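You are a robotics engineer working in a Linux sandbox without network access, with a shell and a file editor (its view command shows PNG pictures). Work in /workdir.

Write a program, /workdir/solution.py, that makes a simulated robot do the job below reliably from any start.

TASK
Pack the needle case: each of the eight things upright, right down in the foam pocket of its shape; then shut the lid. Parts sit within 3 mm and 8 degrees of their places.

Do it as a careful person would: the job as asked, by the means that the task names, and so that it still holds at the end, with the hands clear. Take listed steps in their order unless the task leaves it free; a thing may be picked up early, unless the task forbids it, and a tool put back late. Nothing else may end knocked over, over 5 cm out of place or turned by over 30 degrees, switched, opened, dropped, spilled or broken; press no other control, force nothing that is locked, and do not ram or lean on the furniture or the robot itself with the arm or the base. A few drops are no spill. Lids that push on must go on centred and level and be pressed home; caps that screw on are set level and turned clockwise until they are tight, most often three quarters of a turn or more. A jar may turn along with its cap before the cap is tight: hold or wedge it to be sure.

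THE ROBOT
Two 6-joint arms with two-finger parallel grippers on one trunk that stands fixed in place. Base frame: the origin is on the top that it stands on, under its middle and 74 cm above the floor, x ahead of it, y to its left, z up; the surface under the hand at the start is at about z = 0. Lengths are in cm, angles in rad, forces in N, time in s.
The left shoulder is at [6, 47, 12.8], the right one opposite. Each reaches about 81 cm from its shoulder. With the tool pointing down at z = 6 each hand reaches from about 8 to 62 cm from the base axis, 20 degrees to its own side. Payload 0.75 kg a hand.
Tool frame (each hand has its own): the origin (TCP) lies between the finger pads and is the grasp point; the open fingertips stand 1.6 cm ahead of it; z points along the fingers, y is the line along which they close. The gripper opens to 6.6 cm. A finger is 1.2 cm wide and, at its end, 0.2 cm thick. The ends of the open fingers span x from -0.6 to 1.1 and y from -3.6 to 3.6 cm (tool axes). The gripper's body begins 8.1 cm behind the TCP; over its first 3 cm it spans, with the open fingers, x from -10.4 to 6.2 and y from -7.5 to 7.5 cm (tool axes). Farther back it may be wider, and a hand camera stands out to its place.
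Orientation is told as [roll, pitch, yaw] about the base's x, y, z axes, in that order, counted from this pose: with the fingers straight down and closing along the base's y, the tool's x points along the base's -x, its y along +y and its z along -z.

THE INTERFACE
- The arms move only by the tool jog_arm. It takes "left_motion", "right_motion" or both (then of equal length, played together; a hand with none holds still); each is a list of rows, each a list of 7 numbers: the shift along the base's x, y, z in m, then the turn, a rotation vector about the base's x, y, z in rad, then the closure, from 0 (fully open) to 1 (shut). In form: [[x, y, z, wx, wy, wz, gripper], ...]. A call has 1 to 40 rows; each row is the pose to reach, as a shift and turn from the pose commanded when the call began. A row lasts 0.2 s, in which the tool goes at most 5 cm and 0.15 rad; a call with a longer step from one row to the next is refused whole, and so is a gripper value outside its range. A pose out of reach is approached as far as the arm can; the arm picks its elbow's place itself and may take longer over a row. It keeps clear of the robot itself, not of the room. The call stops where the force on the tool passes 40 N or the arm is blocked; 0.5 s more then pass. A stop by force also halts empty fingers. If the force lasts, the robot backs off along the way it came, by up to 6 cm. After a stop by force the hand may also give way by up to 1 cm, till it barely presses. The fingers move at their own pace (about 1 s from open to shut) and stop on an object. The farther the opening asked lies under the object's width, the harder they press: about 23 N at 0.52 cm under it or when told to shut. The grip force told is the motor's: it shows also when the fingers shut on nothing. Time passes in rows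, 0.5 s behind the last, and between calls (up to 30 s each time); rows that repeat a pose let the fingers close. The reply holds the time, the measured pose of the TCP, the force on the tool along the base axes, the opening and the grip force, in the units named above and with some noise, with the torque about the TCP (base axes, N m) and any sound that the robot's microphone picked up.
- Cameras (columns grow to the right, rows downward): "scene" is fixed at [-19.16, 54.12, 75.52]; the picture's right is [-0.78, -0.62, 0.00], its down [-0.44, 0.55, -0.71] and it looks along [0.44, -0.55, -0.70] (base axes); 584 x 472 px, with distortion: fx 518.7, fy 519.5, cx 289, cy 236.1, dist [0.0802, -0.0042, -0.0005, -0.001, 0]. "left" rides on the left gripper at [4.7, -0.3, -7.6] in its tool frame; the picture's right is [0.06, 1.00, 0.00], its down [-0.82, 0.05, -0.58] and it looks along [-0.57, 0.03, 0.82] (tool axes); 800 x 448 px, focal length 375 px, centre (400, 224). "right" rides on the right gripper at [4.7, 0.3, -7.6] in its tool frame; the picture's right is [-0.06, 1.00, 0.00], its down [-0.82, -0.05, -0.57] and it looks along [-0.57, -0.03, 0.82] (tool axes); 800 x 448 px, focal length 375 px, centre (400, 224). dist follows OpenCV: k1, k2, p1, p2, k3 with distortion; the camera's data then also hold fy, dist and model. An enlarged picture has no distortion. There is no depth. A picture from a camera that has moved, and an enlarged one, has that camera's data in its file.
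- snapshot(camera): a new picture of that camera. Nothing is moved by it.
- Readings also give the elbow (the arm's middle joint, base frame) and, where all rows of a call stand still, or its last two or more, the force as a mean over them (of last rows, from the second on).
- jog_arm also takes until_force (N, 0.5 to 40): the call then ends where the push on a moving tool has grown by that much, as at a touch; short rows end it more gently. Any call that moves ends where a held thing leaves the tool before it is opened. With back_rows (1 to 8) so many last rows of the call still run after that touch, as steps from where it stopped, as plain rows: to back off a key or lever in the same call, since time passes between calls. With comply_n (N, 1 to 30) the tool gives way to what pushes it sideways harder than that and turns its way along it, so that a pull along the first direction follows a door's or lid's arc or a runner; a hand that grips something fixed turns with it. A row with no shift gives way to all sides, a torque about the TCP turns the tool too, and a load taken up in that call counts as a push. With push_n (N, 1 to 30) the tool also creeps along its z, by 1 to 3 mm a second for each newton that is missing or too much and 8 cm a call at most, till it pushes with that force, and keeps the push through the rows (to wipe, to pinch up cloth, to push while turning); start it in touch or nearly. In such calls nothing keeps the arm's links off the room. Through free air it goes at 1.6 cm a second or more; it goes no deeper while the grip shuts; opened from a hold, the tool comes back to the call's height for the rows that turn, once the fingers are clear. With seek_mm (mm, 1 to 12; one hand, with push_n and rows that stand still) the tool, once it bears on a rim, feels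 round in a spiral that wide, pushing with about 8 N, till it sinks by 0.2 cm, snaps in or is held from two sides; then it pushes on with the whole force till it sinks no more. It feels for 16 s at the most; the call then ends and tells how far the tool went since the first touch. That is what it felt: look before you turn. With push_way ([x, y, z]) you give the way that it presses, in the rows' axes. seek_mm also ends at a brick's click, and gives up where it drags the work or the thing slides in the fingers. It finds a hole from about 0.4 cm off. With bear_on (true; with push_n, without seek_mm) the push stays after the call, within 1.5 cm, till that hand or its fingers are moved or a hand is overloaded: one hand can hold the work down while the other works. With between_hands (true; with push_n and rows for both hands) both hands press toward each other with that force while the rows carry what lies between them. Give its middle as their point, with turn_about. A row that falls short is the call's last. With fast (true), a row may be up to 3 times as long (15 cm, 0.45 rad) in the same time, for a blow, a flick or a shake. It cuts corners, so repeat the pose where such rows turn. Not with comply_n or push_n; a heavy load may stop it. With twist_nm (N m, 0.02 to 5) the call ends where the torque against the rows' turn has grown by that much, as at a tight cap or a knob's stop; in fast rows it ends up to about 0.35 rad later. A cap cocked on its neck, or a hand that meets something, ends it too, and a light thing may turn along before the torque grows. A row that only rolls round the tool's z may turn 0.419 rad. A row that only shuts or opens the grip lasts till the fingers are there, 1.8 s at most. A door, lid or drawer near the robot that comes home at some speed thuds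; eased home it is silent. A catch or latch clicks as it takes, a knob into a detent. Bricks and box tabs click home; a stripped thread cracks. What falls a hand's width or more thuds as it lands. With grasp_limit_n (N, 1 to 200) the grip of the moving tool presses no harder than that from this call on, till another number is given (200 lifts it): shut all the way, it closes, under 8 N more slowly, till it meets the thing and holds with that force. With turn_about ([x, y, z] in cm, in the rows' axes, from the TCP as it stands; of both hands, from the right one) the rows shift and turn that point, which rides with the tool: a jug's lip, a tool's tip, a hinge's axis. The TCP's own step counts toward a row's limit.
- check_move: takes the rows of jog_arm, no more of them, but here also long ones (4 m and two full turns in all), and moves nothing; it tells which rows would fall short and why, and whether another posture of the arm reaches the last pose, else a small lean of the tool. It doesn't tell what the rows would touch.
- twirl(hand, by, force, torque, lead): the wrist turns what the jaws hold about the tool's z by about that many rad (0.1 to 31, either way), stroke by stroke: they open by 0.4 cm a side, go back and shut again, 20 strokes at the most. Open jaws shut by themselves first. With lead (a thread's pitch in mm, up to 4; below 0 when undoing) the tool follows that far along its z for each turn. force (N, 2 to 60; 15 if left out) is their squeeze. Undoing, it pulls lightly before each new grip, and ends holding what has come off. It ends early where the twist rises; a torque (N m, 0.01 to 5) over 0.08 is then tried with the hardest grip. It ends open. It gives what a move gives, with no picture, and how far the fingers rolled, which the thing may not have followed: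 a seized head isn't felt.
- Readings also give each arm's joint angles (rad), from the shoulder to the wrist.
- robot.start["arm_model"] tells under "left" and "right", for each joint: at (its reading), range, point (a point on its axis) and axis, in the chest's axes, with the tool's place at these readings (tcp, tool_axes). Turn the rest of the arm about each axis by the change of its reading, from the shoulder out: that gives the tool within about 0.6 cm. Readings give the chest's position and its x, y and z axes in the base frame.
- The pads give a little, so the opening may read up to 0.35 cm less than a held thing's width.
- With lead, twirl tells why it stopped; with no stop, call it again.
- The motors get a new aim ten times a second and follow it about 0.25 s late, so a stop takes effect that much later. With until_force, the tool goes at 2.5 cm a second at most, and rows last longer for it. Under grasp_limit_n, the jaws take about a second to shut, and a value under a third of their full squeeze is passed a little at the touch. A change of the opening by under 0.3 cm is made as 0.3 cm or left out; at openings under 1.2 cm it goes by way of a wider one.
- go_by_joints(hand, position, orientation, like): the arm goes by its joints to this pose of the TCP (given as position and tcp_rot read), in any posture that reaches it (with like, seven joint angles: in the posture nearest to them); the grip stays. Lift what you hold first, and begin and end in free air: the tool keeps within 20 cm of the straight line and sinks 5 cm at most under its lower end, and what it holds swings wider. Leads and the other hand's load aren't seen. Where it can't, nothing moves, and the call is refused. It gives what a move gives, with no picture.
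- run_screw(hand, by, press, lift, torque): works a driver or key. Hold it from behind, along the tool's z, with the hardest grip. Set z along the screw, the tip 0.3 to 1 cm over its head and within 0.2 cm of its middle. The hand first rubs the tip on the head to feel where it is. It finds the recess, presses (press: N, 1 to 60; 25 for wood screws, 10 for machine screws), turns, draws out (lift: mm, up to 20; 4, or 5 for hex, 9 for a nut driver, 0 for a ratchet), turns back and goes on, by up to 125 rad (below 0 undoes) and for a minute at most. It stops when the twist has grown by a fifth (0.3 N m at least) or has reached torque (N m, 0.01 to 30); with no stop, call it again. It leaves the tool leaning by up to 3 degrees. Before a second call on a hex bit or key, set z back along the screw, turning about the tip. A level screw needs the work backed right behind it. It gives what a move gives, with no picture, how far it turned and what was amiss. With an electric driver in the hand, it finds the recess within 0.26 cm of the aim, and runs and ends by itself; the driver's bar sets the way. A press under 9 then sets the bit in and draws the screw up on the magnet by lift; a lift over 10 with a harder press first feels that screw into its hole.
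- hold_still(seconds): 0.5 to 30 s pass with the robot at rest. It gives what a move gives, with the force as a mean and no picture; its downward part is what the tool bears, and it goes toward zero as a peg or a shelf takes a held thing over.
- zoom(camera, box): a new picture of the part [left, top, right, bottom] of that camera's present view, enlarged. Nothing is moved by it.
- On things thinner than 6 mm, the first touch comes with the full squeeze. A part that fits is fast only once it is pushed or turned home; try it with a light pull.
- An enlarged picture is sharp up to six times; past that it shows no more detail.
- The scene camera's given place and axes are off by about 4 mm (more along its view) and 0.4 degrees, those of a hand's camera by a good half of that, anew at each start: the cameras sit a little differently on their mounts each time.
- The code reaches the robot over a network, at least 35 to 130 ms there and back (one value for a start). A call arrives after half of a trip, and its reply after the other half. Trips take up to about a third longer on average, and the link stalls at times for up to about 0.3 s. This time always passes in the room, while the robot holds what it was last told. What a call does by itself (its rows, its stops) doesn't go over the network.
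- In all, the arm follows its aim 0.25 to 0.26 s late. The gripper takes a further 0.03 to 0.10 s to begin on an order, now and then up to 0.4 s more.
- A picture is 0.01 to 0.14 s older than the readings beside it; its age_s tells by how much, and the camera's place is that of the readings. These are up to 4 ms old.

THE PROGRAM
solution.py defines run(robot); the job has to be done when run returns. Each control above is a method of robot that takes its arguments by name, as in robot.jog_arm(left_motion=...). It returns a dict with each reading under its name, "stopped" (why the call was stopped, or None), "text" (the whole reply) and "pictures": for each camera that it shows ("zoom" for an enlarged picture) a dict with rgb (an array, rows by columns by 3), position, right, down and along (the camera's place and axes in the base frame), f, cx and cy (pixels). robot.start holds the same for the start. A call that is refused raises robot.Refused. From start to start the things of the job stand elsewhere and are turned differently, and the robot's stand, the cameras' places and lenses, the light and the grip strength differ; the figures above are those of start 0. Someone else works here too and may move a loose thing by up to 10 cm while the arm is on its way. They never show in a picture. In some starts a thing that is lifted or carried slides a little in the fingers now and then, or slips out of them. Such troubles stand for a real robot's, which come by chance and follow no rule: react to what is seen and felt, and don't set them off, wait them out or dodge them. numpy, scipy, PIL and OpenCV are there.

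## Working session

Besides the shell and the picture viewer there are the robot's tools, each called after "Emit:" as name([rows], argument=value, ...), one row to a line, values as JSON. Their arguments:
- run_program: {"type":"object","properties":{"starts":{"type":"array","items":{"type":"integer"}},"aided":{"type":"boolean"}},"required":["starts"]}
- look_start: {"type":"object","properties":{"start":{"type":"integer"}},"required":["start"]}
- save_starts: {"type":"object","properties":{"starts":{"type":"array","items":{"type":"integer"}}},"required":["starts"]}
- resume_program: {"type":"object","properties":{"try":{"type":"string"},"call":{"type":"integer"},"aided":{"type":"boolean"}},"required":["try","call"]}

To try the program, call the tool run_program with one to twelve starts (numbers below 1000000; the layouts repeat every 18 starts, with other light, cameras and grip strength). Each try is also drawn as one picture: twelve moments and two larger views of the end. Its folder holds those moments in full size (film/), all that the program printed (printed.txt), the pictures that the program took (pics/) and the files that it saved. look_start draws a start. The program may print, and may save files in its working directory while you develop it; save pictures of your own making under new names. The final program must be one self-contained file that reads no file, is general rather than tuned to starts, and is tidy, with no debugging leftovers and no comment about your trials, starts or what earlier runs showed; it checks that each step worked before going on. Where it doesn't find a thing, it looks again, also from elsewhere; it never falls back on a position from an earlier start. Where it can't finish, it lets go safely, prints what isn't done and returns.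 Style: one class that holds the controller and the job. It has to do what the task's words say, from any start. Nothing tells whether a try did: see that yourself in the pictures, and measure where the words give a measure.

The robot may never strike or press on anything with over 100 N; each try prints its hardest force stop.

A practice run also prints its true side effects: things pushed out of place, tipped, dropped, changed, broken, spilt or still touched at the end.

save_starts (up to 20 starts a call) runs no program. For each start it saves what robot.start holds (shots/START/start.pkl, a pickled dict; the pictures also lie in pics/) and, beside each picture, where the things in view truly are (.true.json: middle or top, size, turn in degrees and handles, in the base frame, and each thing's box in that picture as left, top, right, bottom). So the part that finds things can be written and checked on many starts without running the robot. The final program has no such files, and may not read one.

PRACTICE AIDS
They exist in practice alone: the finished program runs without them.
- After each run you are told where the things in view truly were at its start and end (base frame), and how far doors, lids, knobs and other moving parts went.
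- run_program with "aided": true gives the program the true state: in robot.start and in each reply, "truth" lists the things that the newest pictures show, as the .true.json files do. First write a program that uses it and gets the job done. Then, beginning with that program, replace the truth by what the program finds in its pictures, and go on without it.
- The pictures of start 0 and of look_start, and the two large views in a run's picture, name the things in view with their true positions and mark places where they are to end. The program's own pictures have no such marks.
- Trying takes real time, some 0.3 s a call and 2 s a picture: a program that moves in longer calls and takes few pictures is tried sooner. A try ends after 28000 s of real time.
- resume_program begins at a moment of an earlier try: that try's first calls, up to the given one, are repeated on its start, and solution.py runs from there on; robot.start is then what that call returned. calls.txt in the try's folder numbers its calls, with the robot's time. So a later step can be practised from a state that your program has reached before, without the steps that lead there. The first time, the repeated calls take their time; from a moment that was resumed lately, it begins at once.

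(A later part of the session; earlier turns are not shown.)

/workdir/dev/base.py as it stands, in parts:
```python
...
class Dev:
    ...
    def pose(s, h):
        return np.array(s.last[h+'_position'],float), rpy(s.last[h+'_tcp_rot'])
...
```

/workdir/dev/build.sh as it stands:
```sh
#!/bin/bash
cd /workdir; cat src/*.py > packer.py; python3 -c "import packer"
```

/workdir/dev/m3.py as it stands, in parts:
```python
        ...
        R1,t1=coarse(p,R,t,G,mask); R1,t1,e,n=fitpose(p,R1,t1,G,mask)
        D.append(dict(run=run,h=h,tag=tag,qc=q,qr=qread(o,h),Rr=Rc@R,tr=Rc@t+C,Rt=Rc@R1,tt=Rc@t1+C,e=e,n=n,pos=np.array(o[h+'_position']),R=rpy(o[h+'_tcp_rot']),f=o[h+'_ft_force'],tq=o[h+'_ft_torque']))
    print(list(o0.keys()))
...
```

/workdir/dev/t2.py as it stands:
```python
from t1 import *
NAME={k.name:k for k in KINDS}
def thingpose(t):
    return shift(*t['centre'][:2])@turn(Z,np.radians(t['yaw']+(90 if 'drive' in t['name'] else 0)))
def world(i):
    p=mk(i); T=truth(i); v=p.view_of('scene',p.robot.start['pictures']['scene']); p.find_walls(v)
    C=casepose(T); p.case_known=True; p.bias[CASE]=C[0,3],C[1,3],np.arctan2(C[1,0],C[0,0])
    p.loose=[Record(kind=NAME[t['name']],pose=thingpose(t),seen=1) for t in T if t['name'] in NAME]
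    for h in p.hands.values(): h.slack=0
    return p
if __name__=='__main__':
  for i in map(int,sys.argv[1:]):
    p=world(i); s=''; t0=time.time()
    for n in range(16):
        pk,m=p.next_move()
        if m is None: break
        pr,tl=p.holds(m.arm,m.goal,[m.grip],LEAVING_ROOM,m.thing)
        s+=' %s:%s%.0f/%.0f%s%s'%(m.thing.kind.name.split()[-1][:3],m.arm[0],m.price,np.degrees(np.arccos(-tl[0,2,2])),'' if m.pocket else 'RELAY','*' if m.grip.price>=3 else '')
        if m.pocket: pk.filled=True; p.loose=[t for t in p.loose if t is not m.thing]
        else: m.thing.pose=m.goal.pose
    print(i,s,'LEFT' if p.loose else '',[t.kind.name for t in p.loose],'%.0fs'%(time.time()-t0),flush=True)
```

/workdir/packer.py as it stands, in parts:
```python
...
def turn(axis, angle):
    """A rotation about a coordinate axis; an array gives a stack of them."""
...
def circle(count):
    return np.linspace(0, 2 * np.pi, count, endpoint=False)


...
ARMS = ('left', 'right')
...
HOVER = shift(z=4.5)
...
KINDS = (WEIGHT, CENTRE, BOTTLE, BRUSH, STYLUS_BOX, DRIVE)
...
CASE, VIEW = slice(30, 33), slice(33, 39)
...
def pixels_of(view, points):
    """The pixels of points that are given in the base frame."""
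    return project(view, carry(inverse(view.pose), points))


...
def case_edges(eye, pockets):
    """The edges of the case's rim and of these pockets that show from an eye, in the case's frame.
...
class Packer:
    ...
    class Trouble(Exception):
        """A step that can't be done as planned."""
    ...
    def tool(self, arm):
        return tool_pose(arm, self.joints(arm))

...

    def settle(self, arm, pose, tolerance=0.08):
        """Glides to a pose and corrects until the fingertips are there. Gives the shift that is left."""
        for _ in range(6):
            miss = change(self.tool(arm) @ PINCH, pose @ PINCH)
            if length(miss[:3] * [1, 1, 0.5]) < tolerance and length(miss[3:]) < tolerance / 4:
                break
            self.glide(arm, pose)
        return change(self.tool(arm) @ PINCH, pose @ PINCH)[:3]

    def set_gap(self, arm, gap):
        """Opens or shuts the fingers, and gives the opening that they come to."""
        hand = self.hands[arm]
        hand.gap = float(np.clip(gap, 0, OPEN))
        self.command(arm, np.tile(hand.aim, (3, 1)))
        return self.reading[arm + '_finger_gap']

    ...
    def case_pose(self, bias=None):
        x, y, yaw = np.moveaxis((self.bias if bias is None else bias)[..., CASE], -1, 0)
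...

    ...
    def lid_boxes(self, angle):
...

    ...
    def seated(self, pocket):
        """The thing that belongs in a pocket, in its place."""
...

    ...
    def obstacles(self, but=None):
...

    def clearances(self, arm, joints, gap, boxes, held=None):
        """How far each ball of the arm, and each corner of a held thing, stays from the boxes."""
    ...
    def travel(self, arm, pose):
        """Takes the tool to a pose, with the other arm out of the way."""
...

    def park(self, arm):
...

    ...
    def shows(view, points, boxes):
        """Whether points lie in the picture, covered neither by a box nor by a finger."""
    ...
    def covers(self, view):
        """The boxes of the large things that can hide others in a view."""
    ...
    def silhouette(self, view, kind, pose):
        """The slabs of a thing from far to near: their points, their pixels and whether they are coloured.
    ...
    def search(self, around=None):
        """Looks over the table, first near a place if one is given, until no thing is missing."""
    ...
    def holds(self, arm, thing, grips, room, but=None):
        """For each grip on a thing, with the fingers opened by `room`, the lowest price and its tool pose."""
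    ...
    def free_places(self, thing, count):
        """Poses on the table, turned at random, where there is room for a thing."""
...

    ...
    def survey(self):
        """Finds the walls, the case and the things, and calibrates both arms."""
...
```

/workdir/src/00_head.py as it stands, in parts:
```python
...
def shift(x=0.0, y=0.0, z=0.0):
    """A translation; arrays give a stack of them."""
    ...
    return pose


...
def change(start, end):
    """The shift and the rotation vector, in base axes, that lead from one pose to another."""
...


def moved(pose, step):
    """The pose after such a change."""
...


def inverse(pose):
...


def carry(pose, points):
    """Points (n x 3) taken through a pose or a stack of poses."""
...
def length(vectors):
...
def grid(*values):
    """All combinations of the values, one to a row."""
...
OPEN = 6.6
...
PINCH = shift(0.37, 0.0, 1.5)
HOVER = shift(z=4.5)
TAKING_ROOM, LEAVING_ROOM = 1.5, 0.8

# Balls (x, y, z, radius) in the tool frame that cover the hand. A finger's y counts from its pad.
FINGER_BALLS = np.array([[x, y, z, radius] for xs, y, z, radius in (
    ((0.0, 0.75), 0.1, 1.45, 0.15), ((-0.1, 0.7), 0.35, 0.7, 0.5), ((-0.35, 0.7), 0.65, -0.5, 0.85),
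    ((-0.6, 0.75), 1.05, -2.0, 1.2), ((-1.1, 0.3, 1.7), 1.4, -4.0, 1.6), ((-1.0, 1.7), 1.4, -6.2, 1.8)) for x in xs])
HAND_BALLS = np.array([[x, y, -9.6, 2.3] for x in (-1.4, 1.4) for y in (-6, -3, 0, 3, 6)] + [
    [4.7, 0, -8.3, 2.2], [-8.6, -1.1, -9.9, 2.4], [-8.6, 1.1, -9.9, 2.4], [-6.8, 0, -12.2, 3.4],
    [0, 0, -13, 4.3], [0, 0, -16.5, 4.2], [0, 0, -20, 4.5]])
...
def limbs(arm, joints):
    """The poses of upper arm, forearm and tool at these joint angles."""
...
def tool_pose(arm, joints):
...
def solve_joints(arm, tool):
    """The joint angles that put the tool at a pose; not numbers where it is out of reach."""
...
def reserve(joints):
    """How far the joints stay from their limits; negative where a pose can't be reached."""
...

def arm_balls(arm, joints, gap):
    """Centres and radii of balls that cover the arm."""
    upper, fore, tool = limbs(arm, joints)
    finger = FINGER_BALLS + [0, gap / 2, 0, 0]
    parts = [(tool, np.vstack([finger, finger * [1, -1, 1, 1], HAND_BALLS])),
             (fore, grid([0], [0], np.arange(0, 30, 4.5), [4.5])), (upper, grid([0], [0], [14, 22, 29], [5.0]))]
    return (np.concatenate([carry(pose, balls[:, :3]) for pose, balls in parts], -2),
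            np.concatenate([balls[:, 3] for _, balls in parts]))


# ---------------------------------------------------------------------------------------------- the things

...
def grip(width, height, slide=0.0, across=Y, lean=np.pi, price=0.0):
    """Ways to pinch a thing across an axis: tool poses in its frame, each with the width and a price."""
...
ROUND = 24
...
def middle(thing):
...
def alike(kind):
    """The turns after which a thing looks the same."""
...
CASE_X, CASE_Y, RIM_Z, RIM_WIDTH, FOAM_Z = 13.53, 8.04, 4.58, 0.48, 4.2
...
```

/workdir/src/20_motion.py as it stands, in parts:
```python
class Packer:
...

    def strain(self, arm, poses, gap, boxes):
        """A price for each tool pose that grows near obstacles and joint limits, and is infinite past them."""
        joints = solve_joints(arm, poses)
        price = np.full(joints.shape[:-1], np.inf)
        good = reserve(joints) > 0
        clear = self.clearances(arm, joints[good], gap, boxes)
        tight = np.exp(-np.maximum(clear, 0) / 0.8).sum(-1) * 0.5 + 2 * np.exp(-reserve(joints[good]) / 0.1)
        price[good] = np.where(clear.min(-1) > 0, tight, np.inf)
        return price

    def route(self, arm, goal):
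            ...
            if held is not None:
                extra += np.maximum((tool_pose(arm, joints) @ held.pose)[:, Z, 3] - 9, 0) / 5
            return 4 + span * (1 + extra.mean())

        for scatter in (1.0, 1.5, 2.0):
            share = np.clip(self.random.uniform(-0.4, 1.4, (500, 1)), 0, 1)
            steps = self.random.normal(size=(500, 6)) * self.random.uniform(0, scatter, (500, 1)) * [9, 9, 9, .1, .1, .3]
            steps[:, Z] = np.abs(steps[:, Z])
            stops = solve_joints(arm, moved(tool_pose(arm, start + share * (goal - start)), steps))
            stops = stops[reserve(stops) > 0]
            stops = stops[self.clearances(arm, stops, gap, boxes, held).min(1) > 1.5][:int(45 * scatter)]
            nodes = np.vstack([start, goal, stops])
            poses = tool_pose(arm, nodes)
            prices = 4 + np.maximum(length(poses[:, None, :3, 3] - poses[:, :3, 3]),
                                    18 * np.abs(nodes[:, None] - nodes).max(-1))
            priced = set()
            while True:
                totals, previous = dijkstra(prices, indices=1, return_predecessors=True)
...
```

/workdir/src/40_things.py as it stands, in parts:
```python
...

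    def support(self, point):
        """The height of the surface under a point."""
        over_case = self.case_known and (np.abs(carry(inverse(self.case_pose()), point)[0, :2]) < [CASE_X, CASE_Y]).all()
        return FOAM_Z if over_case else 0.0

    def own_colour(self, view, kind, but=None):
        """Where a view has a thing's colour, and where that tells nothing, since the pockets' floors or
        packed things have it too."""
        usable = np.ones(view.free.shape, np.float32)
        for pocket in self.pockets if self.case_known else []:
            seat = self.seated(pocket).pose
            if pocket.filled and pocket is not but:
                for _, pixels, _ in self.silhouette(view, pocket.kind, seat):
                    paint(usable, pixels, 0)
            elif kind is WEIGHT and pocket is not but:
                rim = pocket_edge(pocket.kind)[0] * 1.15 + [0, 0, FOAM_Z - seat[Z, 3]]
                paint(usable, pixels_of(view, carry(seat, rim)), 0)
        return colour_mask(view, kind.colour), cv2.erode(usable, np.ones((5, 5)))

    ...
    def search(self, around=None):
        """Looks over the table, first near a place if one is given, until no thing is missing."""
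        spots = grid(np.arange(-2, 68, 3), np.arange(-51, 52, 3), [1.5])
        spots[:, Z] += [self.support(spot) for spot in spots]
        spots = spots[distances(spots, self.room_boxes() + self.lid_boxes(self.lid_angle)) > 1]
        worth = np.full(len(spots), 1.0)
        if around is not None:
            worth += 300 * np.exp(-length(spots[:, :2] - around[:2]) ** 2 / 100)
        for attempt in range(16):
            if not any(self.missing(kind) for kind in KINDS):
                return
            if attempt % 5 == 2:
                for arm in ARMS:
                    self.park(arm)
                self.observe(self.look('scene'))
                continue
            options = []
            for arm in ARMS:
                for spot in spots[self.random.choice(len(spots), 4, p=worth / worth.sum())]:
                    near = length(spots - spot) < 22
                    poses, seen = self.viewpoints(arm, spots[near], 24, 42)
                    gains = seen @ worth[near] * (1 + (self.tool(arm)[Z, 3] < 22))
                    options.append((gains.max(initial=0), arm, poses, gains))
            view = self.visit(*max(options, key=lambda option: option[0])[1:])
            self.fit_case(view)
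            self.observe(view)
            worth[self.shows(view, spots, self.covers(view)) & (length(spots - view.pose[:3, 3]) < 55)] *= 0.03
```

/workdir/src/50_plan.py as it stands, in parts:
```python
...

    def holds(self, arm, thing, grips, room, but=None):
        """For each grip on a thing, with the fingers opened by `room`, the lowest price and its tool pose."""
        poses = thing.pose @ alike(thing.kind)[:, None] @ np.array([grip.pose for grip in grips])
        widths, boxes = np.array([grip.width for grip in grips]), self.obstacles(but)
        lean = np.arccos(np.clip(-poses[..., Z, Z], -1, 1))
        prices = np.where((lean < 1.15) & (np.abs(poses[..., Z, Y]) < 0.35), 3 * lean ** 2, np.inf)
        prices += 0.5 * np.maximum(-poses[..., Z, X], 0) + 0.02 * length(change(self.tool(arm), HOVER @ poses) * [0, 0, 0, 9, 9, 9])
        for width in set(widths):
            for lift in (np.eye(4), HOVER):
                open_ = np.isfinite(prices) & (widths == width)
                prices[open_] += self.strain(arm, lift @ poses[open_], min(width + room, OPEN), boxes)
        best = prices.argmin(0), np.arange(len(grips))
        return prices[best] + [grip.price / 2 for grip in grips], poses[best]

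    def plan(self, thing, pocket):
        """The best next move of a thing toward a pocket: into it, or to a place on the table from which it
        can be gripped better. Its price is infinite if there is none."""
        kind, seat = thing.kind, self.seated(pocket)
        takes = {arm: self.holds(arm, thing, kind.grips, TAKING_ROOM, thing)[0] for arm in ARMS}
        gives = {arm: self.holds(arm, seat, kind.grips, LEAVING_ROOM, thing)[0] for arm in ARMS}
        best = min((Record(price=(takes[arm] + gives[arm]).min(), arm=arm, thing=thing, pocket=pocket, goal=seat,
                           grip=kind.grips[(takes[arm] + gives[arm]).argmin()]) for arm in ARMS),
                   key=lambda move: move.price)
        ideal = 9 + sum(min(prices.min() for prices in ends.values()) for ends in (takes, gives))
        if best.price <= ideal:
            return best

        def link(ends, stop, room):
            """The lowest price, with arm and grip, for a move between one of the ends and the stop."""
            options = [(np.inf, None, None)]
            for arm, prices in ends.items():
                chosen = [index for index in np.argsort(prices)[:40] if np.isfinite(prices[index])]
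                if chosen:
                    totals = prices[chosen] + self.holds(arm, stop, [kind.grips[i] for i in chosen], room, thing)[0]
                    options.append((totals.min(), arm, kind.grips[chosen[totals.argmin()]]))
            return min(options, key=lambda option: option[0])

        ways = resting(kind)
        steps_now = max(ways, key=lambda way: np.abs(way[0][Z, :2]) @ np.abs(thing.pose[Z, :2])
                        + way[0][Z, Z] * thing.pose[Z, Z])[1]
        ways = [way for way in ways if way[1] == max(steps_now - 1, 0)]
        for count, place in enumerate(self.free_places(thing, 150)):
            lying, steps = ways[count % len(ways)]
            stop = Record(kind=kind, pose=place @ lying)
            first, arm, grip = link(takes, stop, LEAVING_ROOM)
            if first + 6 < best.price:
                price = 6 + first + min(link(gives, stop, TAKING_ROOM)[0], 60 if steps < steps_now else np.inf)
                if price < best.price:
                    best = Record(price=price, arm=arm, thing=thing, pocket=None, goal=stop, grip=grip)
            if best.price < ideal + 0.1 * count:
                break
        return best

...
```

```bash
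cd /workdir; python3 - <<'E'
s=open('src/50_plan.py').read()
s=s.replace("""        prices += 0.5 * np.maximum(-poses[..., Z, X], 0) + 0.02 * length(change(self.tool(arm), HOVER @ poses) * [0, 0, 0, 9, 9, 9])
""","""        camera_low = np.maximum(-poses[..., Z, X], 0)
        prices += 0.5 * camera_low + 0.3 * length(poses[..., :3, X] - self.tool(arm)[:3, X])
""")
open('src/50_plan.py','w').write(s)
E
dev/build.sh; wc -l src/*; cd dev; export OMP_NUM_THREADS=1 OPENBLAS_NUM_THREADS=1; (python3 t2.py 0 1 2 3 4 5 6 7 8 > /tmp/a.txt 2>&1 &  python3 t2.py 9 10 11 12 13 14 15 16 17 > /tmp/b.txt 2>&1; wait); cat /tmp/a.txt /tmp/b.txt
```

```text
  305 src/00_head.py
  102 src/10_pictures.py
  230 src/20_motion.py
  222 src/30_seeing.py
  200 src/40_things.py
   74 src/50_plan.py
   21 src/90_run.py
 1154 total
0  dri:l4/5 box:r3/0 box:l4/10 bot:l4/25 bru:r3/0 cen:l4/5 cen:r4/10 wei:r2/5  [] 0s
1  cen:r4/5 cen:l5/20 wei:r3/20 box:r2/0 bru:r4/10 bot:r3/20 box:l4/15 LEFT ['music drive'] 0s
2  box:r3/0 bru:r3/0 cen:l3/5 box:l3/0 cen:r3/5 bot:l1/0 wei:r2/5 dri:l3/0  [] 0s
3  bru:r5/15 cen:r4/0 box:l3/0 wei:r1/0 cen:l6/10 box:r10/0RELAY box:l4/10 dri:l5/20 bot:l1/0  [] 0s
4  wei:r2/0 box:l3/0 bru:r7/5 box:r3/0 cen:l4/10 dri:l3/0 cen:r4/5 bot:l2/5  [] 0s
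5  box:r4/20 dri:l5/15 cen:r4/15 box:l7/25 bot:l1/0 cen:l6/10 bru:r3/0 wei:r1/0  [] 0s
6  wei:r2/10 cen:l4/10 bru:r4/15 box:r3/0 box:l3/0 dri:l3/0 cen:r4/5 bot:l2/5  [] 0s
7  wei:l3/15 cen:l4/10 bru:r7/30 cen:r6/25 box:l3/0 box:l3/0 dri:l6/0 bot:l2/5  [] 0s
8  bru:r20/0RELAY bru:l13/50 box:r6/20 box:r5/15 wei:r5/25 dri:l4/20 cen:r4/5 cen:l7/30 bot:l3/20  [] 0s
9  dri:l6/30 box:r3/5 cen:l4/5 bot:l1/0 box:r4/0 cen:r4/10 bru:r3/0 wei:r1/0  [] 0s
10  bru:r6/30 box:l5/20 cen:l3/5 wei:r1/0 box:r13/20RELAY box:l4/5 cen:r11/40 dri:l7/10* bot:l1/0  [] 0s
11  wei:r3/20 bru:r5/15 cen:l6/20 cen:r6/25 box:r3/0 bot:r5/35 dri:r2/0 LEFT ['stylus box'] 0s
12  dri:l3/5 box:r3/0 bot:l2/10 box:l7/35 cen:r4/5 bru:r3/0 cen:l4/10 wei:r2/5  [] 0s
13  wei:r7/35 box:l3/0 cen:l4/10 dri:l3/0 cen:r4/10 bot:l2/10 LEFT ['stylus box'] 0s
14  dri:l18/0RELAY dri:r11/40* bot:r9/50 box:r5/30 cen:r7/35 box:l14/35RELAY box:r4/20 cen:l7/20 wei:r3/15 bru:r3/0  [] 0s
15  bot:l3/10 dri:l7/30 cen:r4/5 box:r3/0 cen:l4/5 box:l8/25 wei:r1/5 bru:r3/0  [] 0s
16  wei:r7/40 cen:l4/10 cen:r5/15 bru:l5/10 box:l3/0 bot:l2/5 box:r8/40 dri:l3/0  [] 0s
17  bot:r5/35 cen:r6/30 dri:r4/20 box:r4/15 cen:l5/15 box:l5/30 bru:r3/5 wei:r3/20  [] 0s
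```

```bash
cd /workdir/dev; cat > t3.py <<'E'
from t2 import *
for i,nm in ((1,'drive'),(11,'box'),(13,'box')):
    p=world(i)
    for th in p.loose:
        if nm in th.kind.name:
            print(i,th.kind.name,middle(th),'in case frame',carry(inverse(p.case_pose()),middle(th)))
            for arm in ARMS:
                G=th.kind.grips; poses=th.pose@alike(th.kind)[:,None]@np.array([g.pose for g in G]); poses=poses.reshape(-1,4,4); W=np.tile([g.width for g in G],th.kind.turns)
                q=solve_joints(arm,poses); ok=(reserve(q)>0)&(poses[:,2,2]<-.4)
                res=[]
                for k in np.where(ok)[0]:
                    c=p.clearances(arm,q[k],min(6.6,W[k]+1.5),p.obstacles(th)); q2=solve_joints(arm,HOVER@poses[k]); c2=p.clearances(arm,q2,min(6.6,W[k]+1.5),p.obstacles(th))
                    res.append((round(float(c.min()),2),int(c.argmin()),round(float(c2.min()),2),int(c2.argmin()),round(float(reserve(q2)),2),W[k],poses[k,:3,2].round(2)))
                res.sort(key=lambda r:-r[0]); print(' ',arm,ok.sum(),res[:3])
    for pk in p.pockets:
        if nm in pk.kind.name: print(' gives',[p.holds(a,p.seated(pk),pk.kind.grips,.8)[0].min() for a in ARMS])
E
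python3 t3.py
```

```text
1 music drive [50.6  7.9  2.2] in case frame [[-9.89 16.28  2.2 ]]
  left 213 [(0.14, 19, -0.55, 17, 0.54, np.float64(1.6), array([ 0.03, -0.91, -0.42])), (-0.01, 37, -0.63, 7, 0.57, np.float64(1.6), array([ 0.03, -0.82, -0.57])), (-0.03, 19, -0.74, 19, 0.56, np.float64(1.6), array([ 0.03, -0.87, -0.5 ]))]
  right 50 [(-4.82, 49, -6.16, 49, 0.16, np.float64(1.6), array([-0.03,  0.91, -0.42])), (-4.86, 49, nan, 0, -1.0, np.float64(1.6), array([-0.02,  0.64, -0.77])), (-5.05, 49, -5.94, 49, 0.16, np.float64(1.6), array([-0.03,  0.91, -0.42]))]
 gives [np.float64(5.1101242869620185), np.float64(2.0310709867915677)]
11 stylus box [52.8  1.5  1.7] in case frame [[-12.58  15.69   1.7 ]]
  left 12 [(-3.14, 22, -2.85, 20, 0.45, np.float64(3.2), array([ 0.41, -0.41, -0.82])), (-3.16, 37, -2.88, 20, 0.13, np.float64(3.2), array([ 0.5 , -0.5 , -0.71])), (-3.23, 23, -3.14, 21, 0.09, np.float64(3.2), array([ 0.24, -0.24, -0.94]))]
  right 10 [(-3.45, 39, -3.82, 27, 0.21, np.float64(3.2), array([ 0.5 ,  0.5 , -0.71])), (-3.66, 39, -4.03, 27, 0.2, np.float64(3.2), array([ 0.5 ,  0.5 , -0.71])), (-4.09, 39, -3.99, 27, 0.38, np.float64(3.2), array([ 0.45,  0.45, -0.77]))]
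11 stylus box [ 40.3 -40.4   1.7] in case frame [[30.53  8.39  1.7 ]]
  left 0 []
  right 188 [(2.1, 0, 2.18, 50, 0.08, np.float64(3.2), array([-0., -0., -1.])), (2.1, 0, 2.21, 50, 0.83, np.float64(3.2), array([ 0., -0., -1.])), (2.1, 0, 2.25, 50, 0.84, np.float64(3.2), array([ 0.,  0., -1.]))]
 gives [np.float64(3.073893043434137), np.float64(2.0645786446503664)]
 gives [np.float64(3.9374035818116315), np.float64(2.064727459442806)]
13 stylus box [26.5 29.2  1.7] in case frame [[ -8.08 -32.57   1.7 ]]
  left 174 [(2.1, 0, 6.6, 0, 0.01, np.float64(3.2), array([-0.,  0., -1.])), (2.1, 0, 6.6, 0, 0.64, np.float64(3.2), array([-0., -0., -1.])), (2.1, 0, 6.6, 0, 0.65, np.float64(3.2), array([ 0., -0., -1.]))]
  right 0 []
13 stylus box [45.7 -9.1  1.7] in case frame [[-17.45   9.24   1.7 ]]
  left 32 [(-0.53, 6, 0.49, 5, 0.14, np.float64(3.2), array([ 0.15, -0.48, -0.87])), (-0.57, 19, 0.43, 17, 0.25, np.float64(3.2), array([ 0.17, -0.55, -0.82])), (-0.62, 20, 0.53, 17, 0.32, np.float64(3.2), array([ 0.19, -0.61, -0.77]))]
  right 138 [(-0.45, 6, -1.2, 8, 0.46, np.float64(3.2), array([-0.26,  0.87, -0.42])), (-0.52, 6, -1.2, 8, 0.47, np.float64(3.2), array([-0.26,  0.87, -0.42])), (-0.54, 36, 0.97, 36, 0.25, np.float64(3.2), array([-0.08, -0.03, -1.  ]))]
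 gives [np.float64(2.10714920624263), np.float64(2.096106167527081)]
 gives [np.float64(2.104182692137998), np.float64(2.0905624460272993)]
```

```bash
cd /workdir; python3 - <<'E'
s=open('src/00_head.py').read()
a=s.index('def arm_balls'); b=s.index('# ----',a)
s=s[:a]+'''def arm_balls(arm, joints, gap):
    """Centres and radii of balls that cover the arm."""
    upper, fore, tool = limbs(arm, joints)
    parts = [(tool @ shift(y=side * gap / 2), FINGER_BALLS * [1, side, 1, 1]) for side in (1, -1)]
    parts += [(tool, HAND_BALLS), (fore, grid([0], [0], np.arange(0, 30, 4.5), [4.5])),
              (upper, grid([0], [0], [14, 22, 29], [5.0]))]
    return (np.concatenate([carry(pose, balls[:, :3]) for pose, balls in parts], -2),
            np.concatenate([balls[:, 3] for _, balls in parts]))


'''+s[b:]
s=s.replace("""HOVER = shift(z=4.5)
TAKING_ROOM, LEAVING_ROOM = 1.5, 0.8
""","""HOVER, BACK = shift(z=4.5), shift(z=-4.5)
TAKING_ROOM, LEAVING_ROOM = 1.6, 0.8
""")
open('src/00_head.py','w').write(s)
s=open('src/20_motion.py').read()
s=s.replace("def strain(self, arm, poses, gap, boxes):","def strain(self, arm, poses, gaps, boxes):").replace("joints[good], gap, boxes)","joints[good], gaps[good], boxes)")
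s=s.replace("""            stops = solve_joints(arm, moved(tool_pose(arm, start + share * (goal - start)), steps))
""","""            back = shift(z=self.random.uniform(-12, 0, 500))
            stops = solve_joints(arm, moved(tool_pose(arm, start + share * (goal - start)) @ back, steps))
""")
open('src/20_motion.py','w').write(s)
s=open('src/50_plan.py').read()
a=s.index('    def holds'); b=s.index('    def plan(')
s=s[:a]+'''    def holds(self, arm, thing, grips, taking, but=None):
        """For each grip, the lowest price of taking or leaving a thing with it, the tool's pose and the gap.

        To take a thing, the fingers may stand askew to it; it then turns as they close.
        """
        skews = np.array([0, -0.25, 0.25, -0.5, 0.5][:5 if taking and thing.kind.turns != ROUND else 1])
        spun = moved(thing.pose @ shift(z=thing.kind.half[Z]), np.outer(skews, [0, 0, 0, 0, 0, 1]))
        stands = (spun @ shift(z=-thing.kind.half[Z]))[:, None] @ alike(thing.kind)
        poses = stands.reshape(-1, 1, 4, 4) @ np.array([grip.pose for grip in grips])
        skews, widths = np.repeat(np.abs(skews), thing.kind.turns)[:, None], np.array([grip.width for grip in grips])
        gaps = np.minimum(widths + (TAKING_ROOM if taking else LEAVING_ROOM) + 4 * skews, OPEN)
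        lean, camera_low = np.arccos(np.clip(-poses[..., Z, Z], -1, 1)), np.maximum(-poses[..., Z, X], 0)
        prices = 3 * lean ** 2 + 0.5 * camera_low + 14 * skews + 0.3 * length(poses[..., :3, X] - self.tool(arm)[:3, X])
        prices[(lean > 1.2) | (np.abs(poses[..., Z, Y]) > 0.35) | (widths + 5 * skews > 6)] = np.inf
        for stage in (poses, self.before(poses)):
            good = np.isfinite(prices)
            prices[good] += self.strain(arm, stage[good], gaps[good], self.obstacles(but))
        best = prices.argmin(0), np.arange(len(grips))
        return prices[best] + [grip.price / 2 for grip in grips], poses[best], gaps[best]

    def before(self, poses):
        """From where the hand comes to tool poses: over the case from above, elsewhere along its fingers."""
        over_case = self.support((poses @ PINCH)[..., :3, 3]) > 0
        return np.where(over_case[..., None, None], HOVER @ poses, poses @ BACK)

'''+s[b:]
s=s.replace("TAKING_ROOM, thing)","True, thing)").replace("LEAVING_ROOM, thing)","False, thing)").replace("stop, LEAVING_ROOM)","stop, False)").replace("stop, TAKING_ROOM)","stop, True)").replace("stop, room)","stop, taking)").replace("chosen], room, thing)","chosen], taking, thing)")
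open('src/50_plan.py','w').write(s)
s=open('src/40_things.py').read()
a=s.index('    def support'); b=s.index('    def own_colour')
s=s[:a]+'''    def support(self, points):
        """The height of the surface under points."""
        local = carry(inverse(self.case_pose()), points).reshape(np.shape(points))
        return FOAM_Z * (self.case_known & (np.abs(local[..., :2]) < [CASE_X, CASE_Y]).all(-1))

'''+s[b:]
s=s.replace("spots[:, Z] += [self.support(spot) for spot in spots]","spots[:, Z] += self.support(spots)")
open('src/40_things.py','w').write(s)
s=open('dev/t2.py').read()
s=s.replace("pr,tl=p.holds(m.arm,m.goal,[m.grip],LEAVING_ROOM,m.thing)","pr,tl,_=p.holds(m.arm,m.goal,[m.grip],False,m.thing)").replace("'%.0fs'","'%.1fs'")
open('dev/t2.py','w').write(s)
E
dev/build.sh; cd dev; export OMP_NUM_THREADS=1 OPENBLAS_NUM_THREADS=1; time python3 t2.py 1 3 8 10 11 13 14
```

```text
1  cen:r4/5 cen:l5/20 wei:r3/20 box:r2/0 bru:r4/10 bot:r3/15 box:l4/15 dri:l23/45RELAY dri:r6/25  [] 0.7s
3  bru:r5/15 cen:r4/0 box:l3/0 wei:r1/0 cen:l6/5 box:r10/0RELAY box:l3/10 dri:l5/15 bot:l1/0  [] 0.5s
8  bru:l17/50 box:r6/20 box:r5/15 wei:r5/25 dri:l4/20 cen:r4/5 cen:l7/30 bot:l3/20  [] 0.4s
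10  bru:r6/30 box:l5/15 cen:l3/5 wei:r1/0 box:r10/5RELAY box:l3/0 cen:r11/40 dri:l7/10* bot:l1/0  [] 0.5s
11  wei:r3/20 bru:r5/15 cen:l6/20 cen:r6/25 box:r3/0 bot:r5/30 box:l26/45RELAY box:r4/10 dri:r3/0  [] 0.5s
13  wei:r5/35 box:l3/0 box:r10/5 cen:l4/10 dri:l3/0 cen:r4/10 bot:l2/10  [] 0.3s
14  dri:l18/0RELAY dri:r11/40* bot:r9/50 box:r5/30 cen:r7/35 box:l13/25RELAY box:r4/20 cen:l7/20 wei:r3/15 bru:r3/0  [] 0.6s
real	0m4.354s
user	0m4.216s
sys	0m0.150s
```

```bash
cd /workdir; cat > src/60_handling.py <<'E'

    # ------------------------------------------------------------------------------------------ taking and placing

    def hold(self, arm, thing, grip, taking):
        """The tool's pose and the gap with which to take or leave a thing in this grip."""
        (price,), (pose,), (gap,) = self.holds(arm, thing, [grip], taking, thing)
        if np.isinf(price):
            raise self.Trouble(f'the {arm} hand has no room for the {thing.kind.name}')
        return pose, gap

    def is_near(self, arm, pose):
        miss = change(self.tool(arm) @ PINCH, pose @ PINCH)
        return length(miss[:3]) < 1.6 and length(miss[3:]) < 0.35

    def holding(self, arm):
        return self.hands[arm].held is not None and self.reading[arm + '_finger_gap'] > 0.8

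    def take(self, arm, thing, grip):
        """Comes up to a thing, measures it afresh, grips it and lifts it."""
        pose, gap = self.hold(arm, thing, grip, True)
        for _ in range(4):
            self.set_gap(arm, gap)
            self.travel(arm, self.before(pose))
            view = self.look(arm)
            self.fit_case(view)
            same = [new for new in self.observe(view) if new.kind is thing.kind
                    and length(middle(new) - middle(thing)) < 12]
            if not same:
                self.loose = [other for other in self.loose if other is not thing]
                raise self.Trouble(f'the {thing.kind.name} is not where it was')
            thing = min(same, key=lambda new: length(middle(new) - middle(thing)))
            pose, gap = self.hold(arm, thing, grip, True)
            if self.is_near(arm, self.before(pose)):
                break
        else:
            raise self.Trouble(f'the {thing.kind.name} does not stay in one place')
        self.set_gap(arm, gap)
        start = self.before(pose)
        self.settle(arm, start, 0.25)
        self.settle(arm, moved(start, 0.45 * change(start, pose)), 0.2)
        self.glide(arm, pose, 0.4, free=False)
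        if length(change(self.tool(arm) @ PINCH, pose @ PINCH)[:3]) > 0.7:
            raise self.Trouble(f'the fingers met something at the {thing.kind.name}')
        self.settle(arm, pose, 0.12, tries=2)
        if not -0.6 < self.set_gap(arm, 0) - grip.width < 0.4:
            raise self.Trouble(f'the fingers did not close on the {thing.kind.name}')
        lying = change(inverse(grip.pose), inverse(pose) @ thing.pose)[:3] + change(pose, self.tool(arm))[:3] @ -pose[:3, :3]
        self.hands[arm].held = Record(kind=thing.kind, grip=grip, pose=inverse(grip.pose))
        self.loose = [other for other in self.loose if other is not thing]
        self.lift(arm)
        self.measure_held(arm)

    def lift(self, arm):
        """Raises the hand straight up as far as there is room, to its hovering height at the most."""
        poses = shift(z=np.linspace(1, HOVER[Z, 3], 6)) @ self.tool(arm)
        joints = solve_joints(arm, poses)
        clear = self.clearances(arm, joints, self.reading[arm + '_finger_gap'], self.obstacles()).min(1)
        good = np.cumprod((reserve(joints) > -0.05) & (clear > min(clear[0], 0.5) - 0.3))
        self.glide(arm, poses[max(good.sum() - 1, 0)], 0.5)

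    def measure_held(self, arm):
        """Looks how the thing lies in the fingers; it may have slid or swung."""
        held = self.hands[arm].held
        if not self.holding(arm):
            raise self.Trouble(f'the {held.kind.name} has left the fingers')
        view = self.look(arm)
        tool = view.pose @ inverse(view.mount)
        guesses = [(tool @ PINCH @ turn(Y, swing) @ shift(z=slide) @ inverse(PINCH) @ held.pose,
                    0.04 * abs(swing) + 0.02 * slide)
                   for swing, slide in grid([0, -0.2, 0.2, -0.45, 0.45, -0.8, 0.8], [0, 0.8])]
        fit = self.fit_thing(view, held.kind, guesses, tool, [0.5, 0.1, 0.5, 0.025, 0.15, 0.025], 1.2, [])
        if fit.score < 0.7:
            raise self.Trouble(f'the {held.kind.name} is not seen well in the fingers')
        held.pose = inverse(tool) @ fit.pose
        self.fit_case(view)

    def bring(self, arm, goal):
        """Carries the held thing to above a goal. Gives the tool's pose that will put it there."""
        held = self.hands[arm].held
        for attempt in range(5):
            pose, _ = self.hold(arm, goal, Record(pose=inverse(held.pose), width=held.grip.width, price=0), False)
            if attempt and self.is_near(arm, self.above(arm, pose)):
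                return pose
            self.travel(arm, self.above(arm, pose))
            self.measure_held(arm)
        raise self.Trouble(f'the {held.kind.name} does not stay still in the fingers')

    def above(self, arm, pose):
        """The pose from which the hand lowers a thing."""
        return HOVER @ pose if self.support((pose @ PINCH)[:3, 3]) else shift(z=2.0) @ pose

    def let_go(self, arm):
        """Opens the fingers a little, draws them back and opens them wide."""
        hand = self.hands[arm]
        self.set_gap(arm, max(self.reading[arm + '_finger_gap'], hand.held.grip.width) + LEAVING_ROOM)
        hand.held = None
        self.glide(arm, self.before(self.tool(arm)), 0.5)

    def set_down(self, arm, goal):
        """Puts the held thing on the table."""
        pose = self.bring(arm, goal)
        self.settle(arm, shift(z=0.6) @ pose, 0.15)
        self.glide(arm, shift(z=-0.15) @ pose, 0.25, free=False)
        self.loose.append(Record(kind=goal.kind, pose=self.tool(arm) @ self.hands[arm].held.pose, seen=0))
        self.let_go(arm)

    def insert(self, arm, pocket):
        """Lowers the held thing into its pocket until it stands on the floor, and checks it there."""
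        depth = FOAM_Z - pocket.seat[Z, 3]
        for _ in range(4):
            pose = self.bring(arm, self.seated(pocket))
            self.settle(arm, shift(z=depth + 0.5) @ pose, 0.06)
            self.glide(arm, shift(z=-0.35) @ pose, 0.25, free=False)
            self.doubt[CASE, CASE] += np.diag([0.1, 0.1, 0.005]) ** 2
            if change(pose @ PINCH, self.tool(arm) @ PINCH)[Z] < 0.3:
                break
            self.glide(arm, HOVER @ pose, 0.5)
        else:
            raise self.Trouble(f'the {pocket.kind.name} does not go into its pocket')
        self.let_go(arm)
        pocket.filled = True
        self.check(self.look(arm), pocket)

    def check(self, view, pocket):
        """Measures how the thing sits in a pocket. If it isn't right down and upright, it counts as loose."""
        self.fit_case(view)
        seat, boxes = self.seated(pocket).pose, self.covers(view)
        guesses = [(shift(z=rise) @ seat, 0.02 * rise) for rise in (0, 0.6, 1.2, 2.2)]
        fit = self.fit_thing(view, pocket.kind, guesses, np.eye(4), [0.15, 0.15, 0.5, 0.06, 0.06, 0.04], 0.4, boxes, pocket)
        miss = change(seat, fit.pose)
        if fit.score < 0.6 or length(miss[:2]) > 0.4 or miss[Z] > 0.25 or length(miss[3:5]) > 0.12:
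            pocket.filled = False
            self.loose += [fit] * (fit.score > 0.7)
            raise self.Trouble(f'the {pocket.kind.name} does not sit right in its pocket')

    def recover(self, arm):
        """After trouble, sets down what the hand holds and draws it back."""
        hand = self.hands[arm]
        if self.holding(arm):
            self.lift(arm)
            goals = [Record(kind=hand.held.kind, pose=place) for place in self.free_places(hand.held, 60)]
            grip = Record(pose=inverse(hand.held.pose), width=hand.held.grip.width, price=0)
            self.set_down(arm, min(goals, key=lambda goal: self.holds(arm, goal, [grip], False)[0][0]
                                   + 0.1 * length(change(self.tool(arm), goal.pose)[:3])))
        else:
            hand.held = None
            self.set_gap(arm, max(hand.gap, self.reading[arm + '_finger_gap'] + TAKING_ROOM))
            if self.tool(arm)[Z, 3] < 9:
                self.glide(arm, self.before(self.tool(arm)), 0.5)

    def pack(self):
        """Fills the pockets one by one."""
        for _ in range(40):
            pocket, move = self.next_move()
            if move is None:
                return
            try:
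                self.take(move.arm, move.thing, move.grip)
                if move.pocket is None:
                    self.set_down(move.arm, move.goal)
                else:
                    self.insert(move.arm, pocket)
            except self.Trouble as trouble:
                print(f'Trying again: {trouble}.')
                pocket.failures += 0.5
                place = self.tool(move.arm)[:3, 3]
                self.recover(move.arm)
                self.search(place)
E
python3 - <<'E'
s=open('/workdir/src/60_handling.py').read()
s=s.replace("""        lying = change(inverse(grip.pose), inverse(pose) @ thing.pose)[:3] + change(pose, self.tool(arm))[:3] @ -pose[:3, :3]
""","")
open('/workdir/src/60_handling.py','w').write(s)
s=open('/workdir/src/20_motion.py').read()
s=s.replace("def settle(self, arm, pose, tolerance=0.08):","def settle(self, arm, pose, tolerance, tries=6):").replace("""        for _ in range(6):
            miss = change(self.tool(arm) @ PINCH""","""        for _ in range(tries):
            miss = change(self.tool(arm) @ PINCH""")
open('/workdir/src/20_motion.py','w').write(s)
E
dev/build.sh
cat > dev/wrap.py <<'E'
import sys, time, pickle, traceback; sys.path.insert(0,'/workdir')
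from packer import *
import packer
np.set_printoptions(precision=2,suppress=True,linewidth=200)
NAME={k.name:k for k in KINDS}
def short(k): return k.name.split()[-1]
class Spy:
    """counts calls and keeps the newest truth"""
    def __init__(s,r): s.r=r; s.start=r.start; s.n=0; s.truth=r.start.get('truth'); s.Refused=r.Refused
    def __getattr__(s,name):
        def f(**kw):
            s.n+=1; o=getattr(s.r,name)(**kw)
            if o.get('truth') is not None: s.truth=o['truth']
            if o.get('stopped'): print(f'[{s.n}] STOPPED',o['stopped'])
            t=[l for l in o['text'].split('\n') if any(w in l for w in ('reach','sound','hear','click','thud'))]
            if t: print(f'[{s.n}] TEXT',t)
            return o
        return f
class Dev(Packer):
    pics=True
    def __init__(s,robot):
        super().__init__(Spy(robot)); s.k=0
    def p(s,*a): print(f'[{s.robot.n}]',*a)
    def true_of(s,kind,near):
        c=[t for t in (s.robot.truth or []) if t['name']==kind.name]
        return min(c,key=lambda t:length(np.array(t['centre'])-near)) if c else None
    def look(s,camera):
        v=super().look(camera); v.n=s.robot.n; s.lastview=v; return v
    def save(s,view,tag,fits=(),case=False):
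        if not s.pics: return
        im=np.clip(view.image[:,:,::-1]*1.2,0,255).astype(np.uint8).copy()
        for f in fits:
            for P,uv,c in s.silhouette(view,f.kind,f.pose): cv2.polylines(im,[cv2.convexHull(np.clip(uv*16,-99999,99999).astype(np.int32))],True,(255,255,0),1,shift=4)
        if case and s.case_known:
            C=s.case_pose(); P,_,y=case_edges(carry(inverse(C),view.pose[:3,3])[0],[k for k in s.pockets if not k.filled]); P=carry(C,P); ok=s.shows(view,P,s.lid_boxes(s.lid_angle))
            for u in pixels_of(view,P[ok]): cv2.circle(im,(int(round(u[0])),int(round(u[1]))),1,(255,0,255),-1)
        cv2.imwrite(f'd{getattr(view,"n",0):04d}_{tag}.jpg',im)
    def fit_case(s,view,guess=None):
        b=s.case_pose(); v0=view.pose.copy(); ok=super().fit_case(view,guess); n=view.case_points
        if n[1]>40: s.p('case',view.camera,ok,int(n[0]),n[1],'cam',change(v0,view.pose)*[1,1,1,57,57,57],'case',change(b,s.case_pose())[[0,1,5]]*[1,1,57])
        if guess is not None or (not ok and n[1]>80): s.save(view,'case',case=True)
        return ok
    def observe(s,view):
        th=super().observe(view); out=[]
        for t in th:
            m=middle(t); tr=s.true_of(t.kind,m)
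            out.append('%s(%.1f,%.1f %.2f/%.1f%s%s)'%(short(t.kind),m[0],m[1],t.score,t.seen,'' if t.pose[2,2]>.95 else ' UP%s'%t.pose[2,:3].round(1),' err%.1f'%length(m-tr['centre']) if tr else ''))
        s.p('obs',view.camera,*out); s.save(view,'obs',th); return th
    def fit_thing(s,*a,**k):
        f=super().fit_thing(*a,**k); s.lastfit=f; return f
    def measure_held(s,arm):
        h=s.hands[arm].held; b=h.pose.copy()
        try: super().measure_held(arm)
        finally:
            if s.holding(arm):
                f=s.lastfit; m=middle(f); tr=s.true_of(h.kind,m)
                s.p('held',short(h.kind),'gap',s.reading[arm+'_finger_gap'],'score %.2f'%f.score,'d',change(b@shift(z=h.kind.half[2]),h.pose@shift(z=h.kind.half[2]))*[1,1,1,57,57,57],*(['err',m-tr['centre'],'tilt %.1f vs'%np.degrees(np.arccos(min(1,f.pose[2,2]))),tr['tilt']] if tr else []))
                s.save(s.lastview,'held',[f],True)
    def check(s,view,pocket):
        try: super().check(view,pocket)
        finally:
            f=s.lastfit; seat=s.seated(pocket); tr=s.true_of(pocket.kind,middle(seat))
            s.p('CHECK',short(pocket.kind),pocket.filled,'%.2f'%f.score,change(seat.pose,f.pose)*[1,1,1,57,57,57],*(['true',tr['centre']-middle(seat),tr['tilt']] if tr else []))
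            s.save(view,'check',[f],True)
    def settle(s,arm,pose,*a,**k):
        n=s.robot.n; m=super().settle(arm,pose,*a,**k)
        s.p('settle',s.robot.n-n,m); return m
    def glide(s,arm,pose,pace=0.7,free=True):
        super().glide(arm,pose,pace,free)
        if not free: s.p('contact glide',change(pose@PINCH,s.tool(arm)@PINCH)*[1,1,1,57,57,57],s.reading[arm+'_ft_force'])
    def next_move(s):
        pk,m=super().next_move()
        if m: s.p('=== MOVE',short(pk.kind),m.arm,'%.1f'%m.price,'direct' if m.pocket else 'RELAY %s'%m.goal.pose[:3,3],'w',m.grip.width,'lean %.0f'%np.degrees(np.arccos(-m.grip.pose[2,2])))
        return pk,m
E
cat > solution.py <<'E'
import sys; sys.path.insert(0,'/workdir/dev')
from wrap import *
def run(robot):
    d=Dev(robot)
    try:
        d.survey(); d.p('bias',d.bias*100,np.sqrt(np.diag(d.doubt))*100)
        d.pack()
        for a in ARMS: d.park(a)
    except Exception: traceback.print_exc(file=sys.stdout)
    d.p('done',[k.filled for k in d.pockets],time.process_time())
    pickle.dump({k:v for k,v in d.__dict__.items() if k in('bias','doubt','hands','walls')},open('state.pkl','wb'))
E
```

```text
(no output)
```

Emit:
run_program(starts=[0], aided=true)

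```text
start 0: the program ran to its end; ended at 369 s after 160 calls; force stops 0; side effects: none; picture: runs/006_start0/film.png
truly, at the start (base frame, cm): needle case middle [28.6, 2.3, 2.3], turned 8.0 degrees; record weight middle [27.2, -27.0, 2.0], turned -143.0 degrees; record centre middle [13.9, 31.0, 1.3], turned 77.0 degrees; record centre middle [52.8, -32.4, 1.3], turned 29.0 degrees; stylus cleaner bottle middle [10.1, 17.2, 2.8], turned -143.0 degrees; record brush middle [12.3, -16.1, 1.7], turned -110.0 degrees; stylus box middle [20.6, 26.5, 1.7], turned 18.0 degrees; stylus box middle [27.5, -46.2, 1.7], turned -157.0 degrees; music drive middle [9.6, 3.6, 2.2], turned 170.0 degrees; needle case lid middle [26.5, 17.3, 11.6], turned to 110.0 degrees (shut 0.0, open 110.0)
truly, at the end (base frame, cm): needle case middle [28.6, 2.3, 2.3], turned 8.0 degrees; record weight middle [27.2, -27.0, 2.0], turned -143.0 degrees; record centre middle [13.9, 31.0, 1.3], turned 77.0 degrees; record centre middle [52.8, -32.4, 1.3], turned 29.0 degrees; stylus cleaner bottle middle [37.6, 8.7, 4.0], turned -96.0 degrees; record brush middle [12.3, -16.1, 1.7], turned -110.0 degrees; stylus box middle [29.2, 0.2, 4.3], turned 98.0 degrees; stylus box middle [34.2, 1.0, 4.3], turned -172.0 degrees; needle case lid middle [26.5, 17.3, 11.6], turned to 110.0 degrees (shut 0.0, open 110.0)
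truly, parts that move: needle case lid turns from 0 (shut) to 110 (open) degrees: 110 at the start, 110 to 110 on the way, 110 at the end
ct w 3.2 lean 15
[112] obs left box(20.3,26.6 0.84/1.0 err0.3)
[114] settle 1 [-0.08 -0.02 -0.38]
[115] settle 1 [ 0.03 -0.04  0.16]
[116] contact glide [-0.07 -0.13 -0.09 -0.21  0.27 -0.13] [0.5, -1.5, 3.8]
[117] settle 1 [ 0.02  0.08 -0.04]
[120] held box gap 3.1 score 0.81 d [-0.1  -0.05  0.04  0.09 -1.02  0.08] err [-0.32  0.17 -0.02] tilt 0.8 vs 0
[125] case left True 115 124 cam [ 0.02  0.03 -0.01 -0.01 -0.04  0.03] case [ 0.   -0.02 -0.03]
[125] held box gap 3.1 score 0.82 d [ 0.11  0.05 -0.02  0.31  0.64  0.05] err [-0.22  0.09  0.01] tilt 1.4 vs 2
[129] settle 4 [ 0.02  0.04 -0.05]
[130] contact glide [-0.07 -0.08  0.46 -0.71 -0.33  0.06] [0.6, -3.4, 7.7]
[133] case left True 137 141 cam [-0.   -0.   -0.01 -0.02 -0.03  0.  ] case [ 0.    0.02 -0.03]
[133] CHECK box True 0.86 [ 0.12  0.04  0.1   1.06 -2.76 -0.08] true [ 0.15 -0.16  0.  ] 0
[133] === MOVE bottle left 2.9 direct w 1.6 lean 25
[138] obs left bottle(9.9,17.2 0.93/1.0 err0.2)
[140] settle 1 [-0.08  0.01 -0.09]
[141] settle 1 [0.04 0.05 0.28]
[142] contact glide [ 0.1  -0.06  0.07 -0.04 -0.19 -0.09] [0.0, -1.2, 3.5]
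[144] settle 2 [-0.03  0.09 -0.31]
[147] held bottle gap 1.46 score 0.93 d [-0.25 -0.04  0.35 -0.1  -0.62 -0.04] err [-0.26  0.05 -0.1 ] tilt 1.0 vs 0
[152] case left True 54 54 cam [-0.   -0.   -0.01  0.    0.01 -0.01] case [0. 0. 0.]
[152] held bottle gap 1.46 score 0.73 d [-0.09  0.06  0.29  0.07 -0.05  0.13] err [-0.21  0.1  -0.36] tilt 0.1 vs 1
[156] settle 4 [-0.01  0.02  0.04]
[157] contact glide [ 0.   -0.08  0.45 -0.04  0.05 -0.33] [-1.1, -1.2, 3.7]
[160] case left True 63 63 cam [ 0.    0.    0.    0.01  0.   -0.  ] case [-0.   -0.01  0.05]
[160] CHECK bottle False 0.92 [ 0.03 -0.03  0.45  0.62  0.17 -0.03] true [ 0.25 -0.19  0.4 ] 0
Traceback (most recent call last):
  File "solution.py", line 7, in run
    d.pack()
    ~~~~~~^^
  File "/workdir/packer.py", line 1305, in pack
    self.insert(move.arm, pocket)
    ~~~~~~~~~~~^^^^^^^^^^^^^^^^^^
  File "/workdir/packer.py", line 1265, in insert
    self.check(self.look(arm), pocket)
    ~~~~~~~~~~^^^^^^^^^^^^^^^^^^^^^^^^
  File "/workdir/dev/wrap.py", line 60, in check
    try: super().check(view,pocket)
         ~~~~~~~~~~~~~^^^^^^^^^^^^^
  File "/workdir/packer.py", line 1276, in check
    self.loose += [fit] * (fit.score > 0.7)
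                  ~~~~~~^~~~~~~~~~~~~~~~~~~
TypeError: can't multiply sequence by non-int of type 'numpy.bool'
[160] done [False, False, False, False, False, True, True, False] 18.382439744
```

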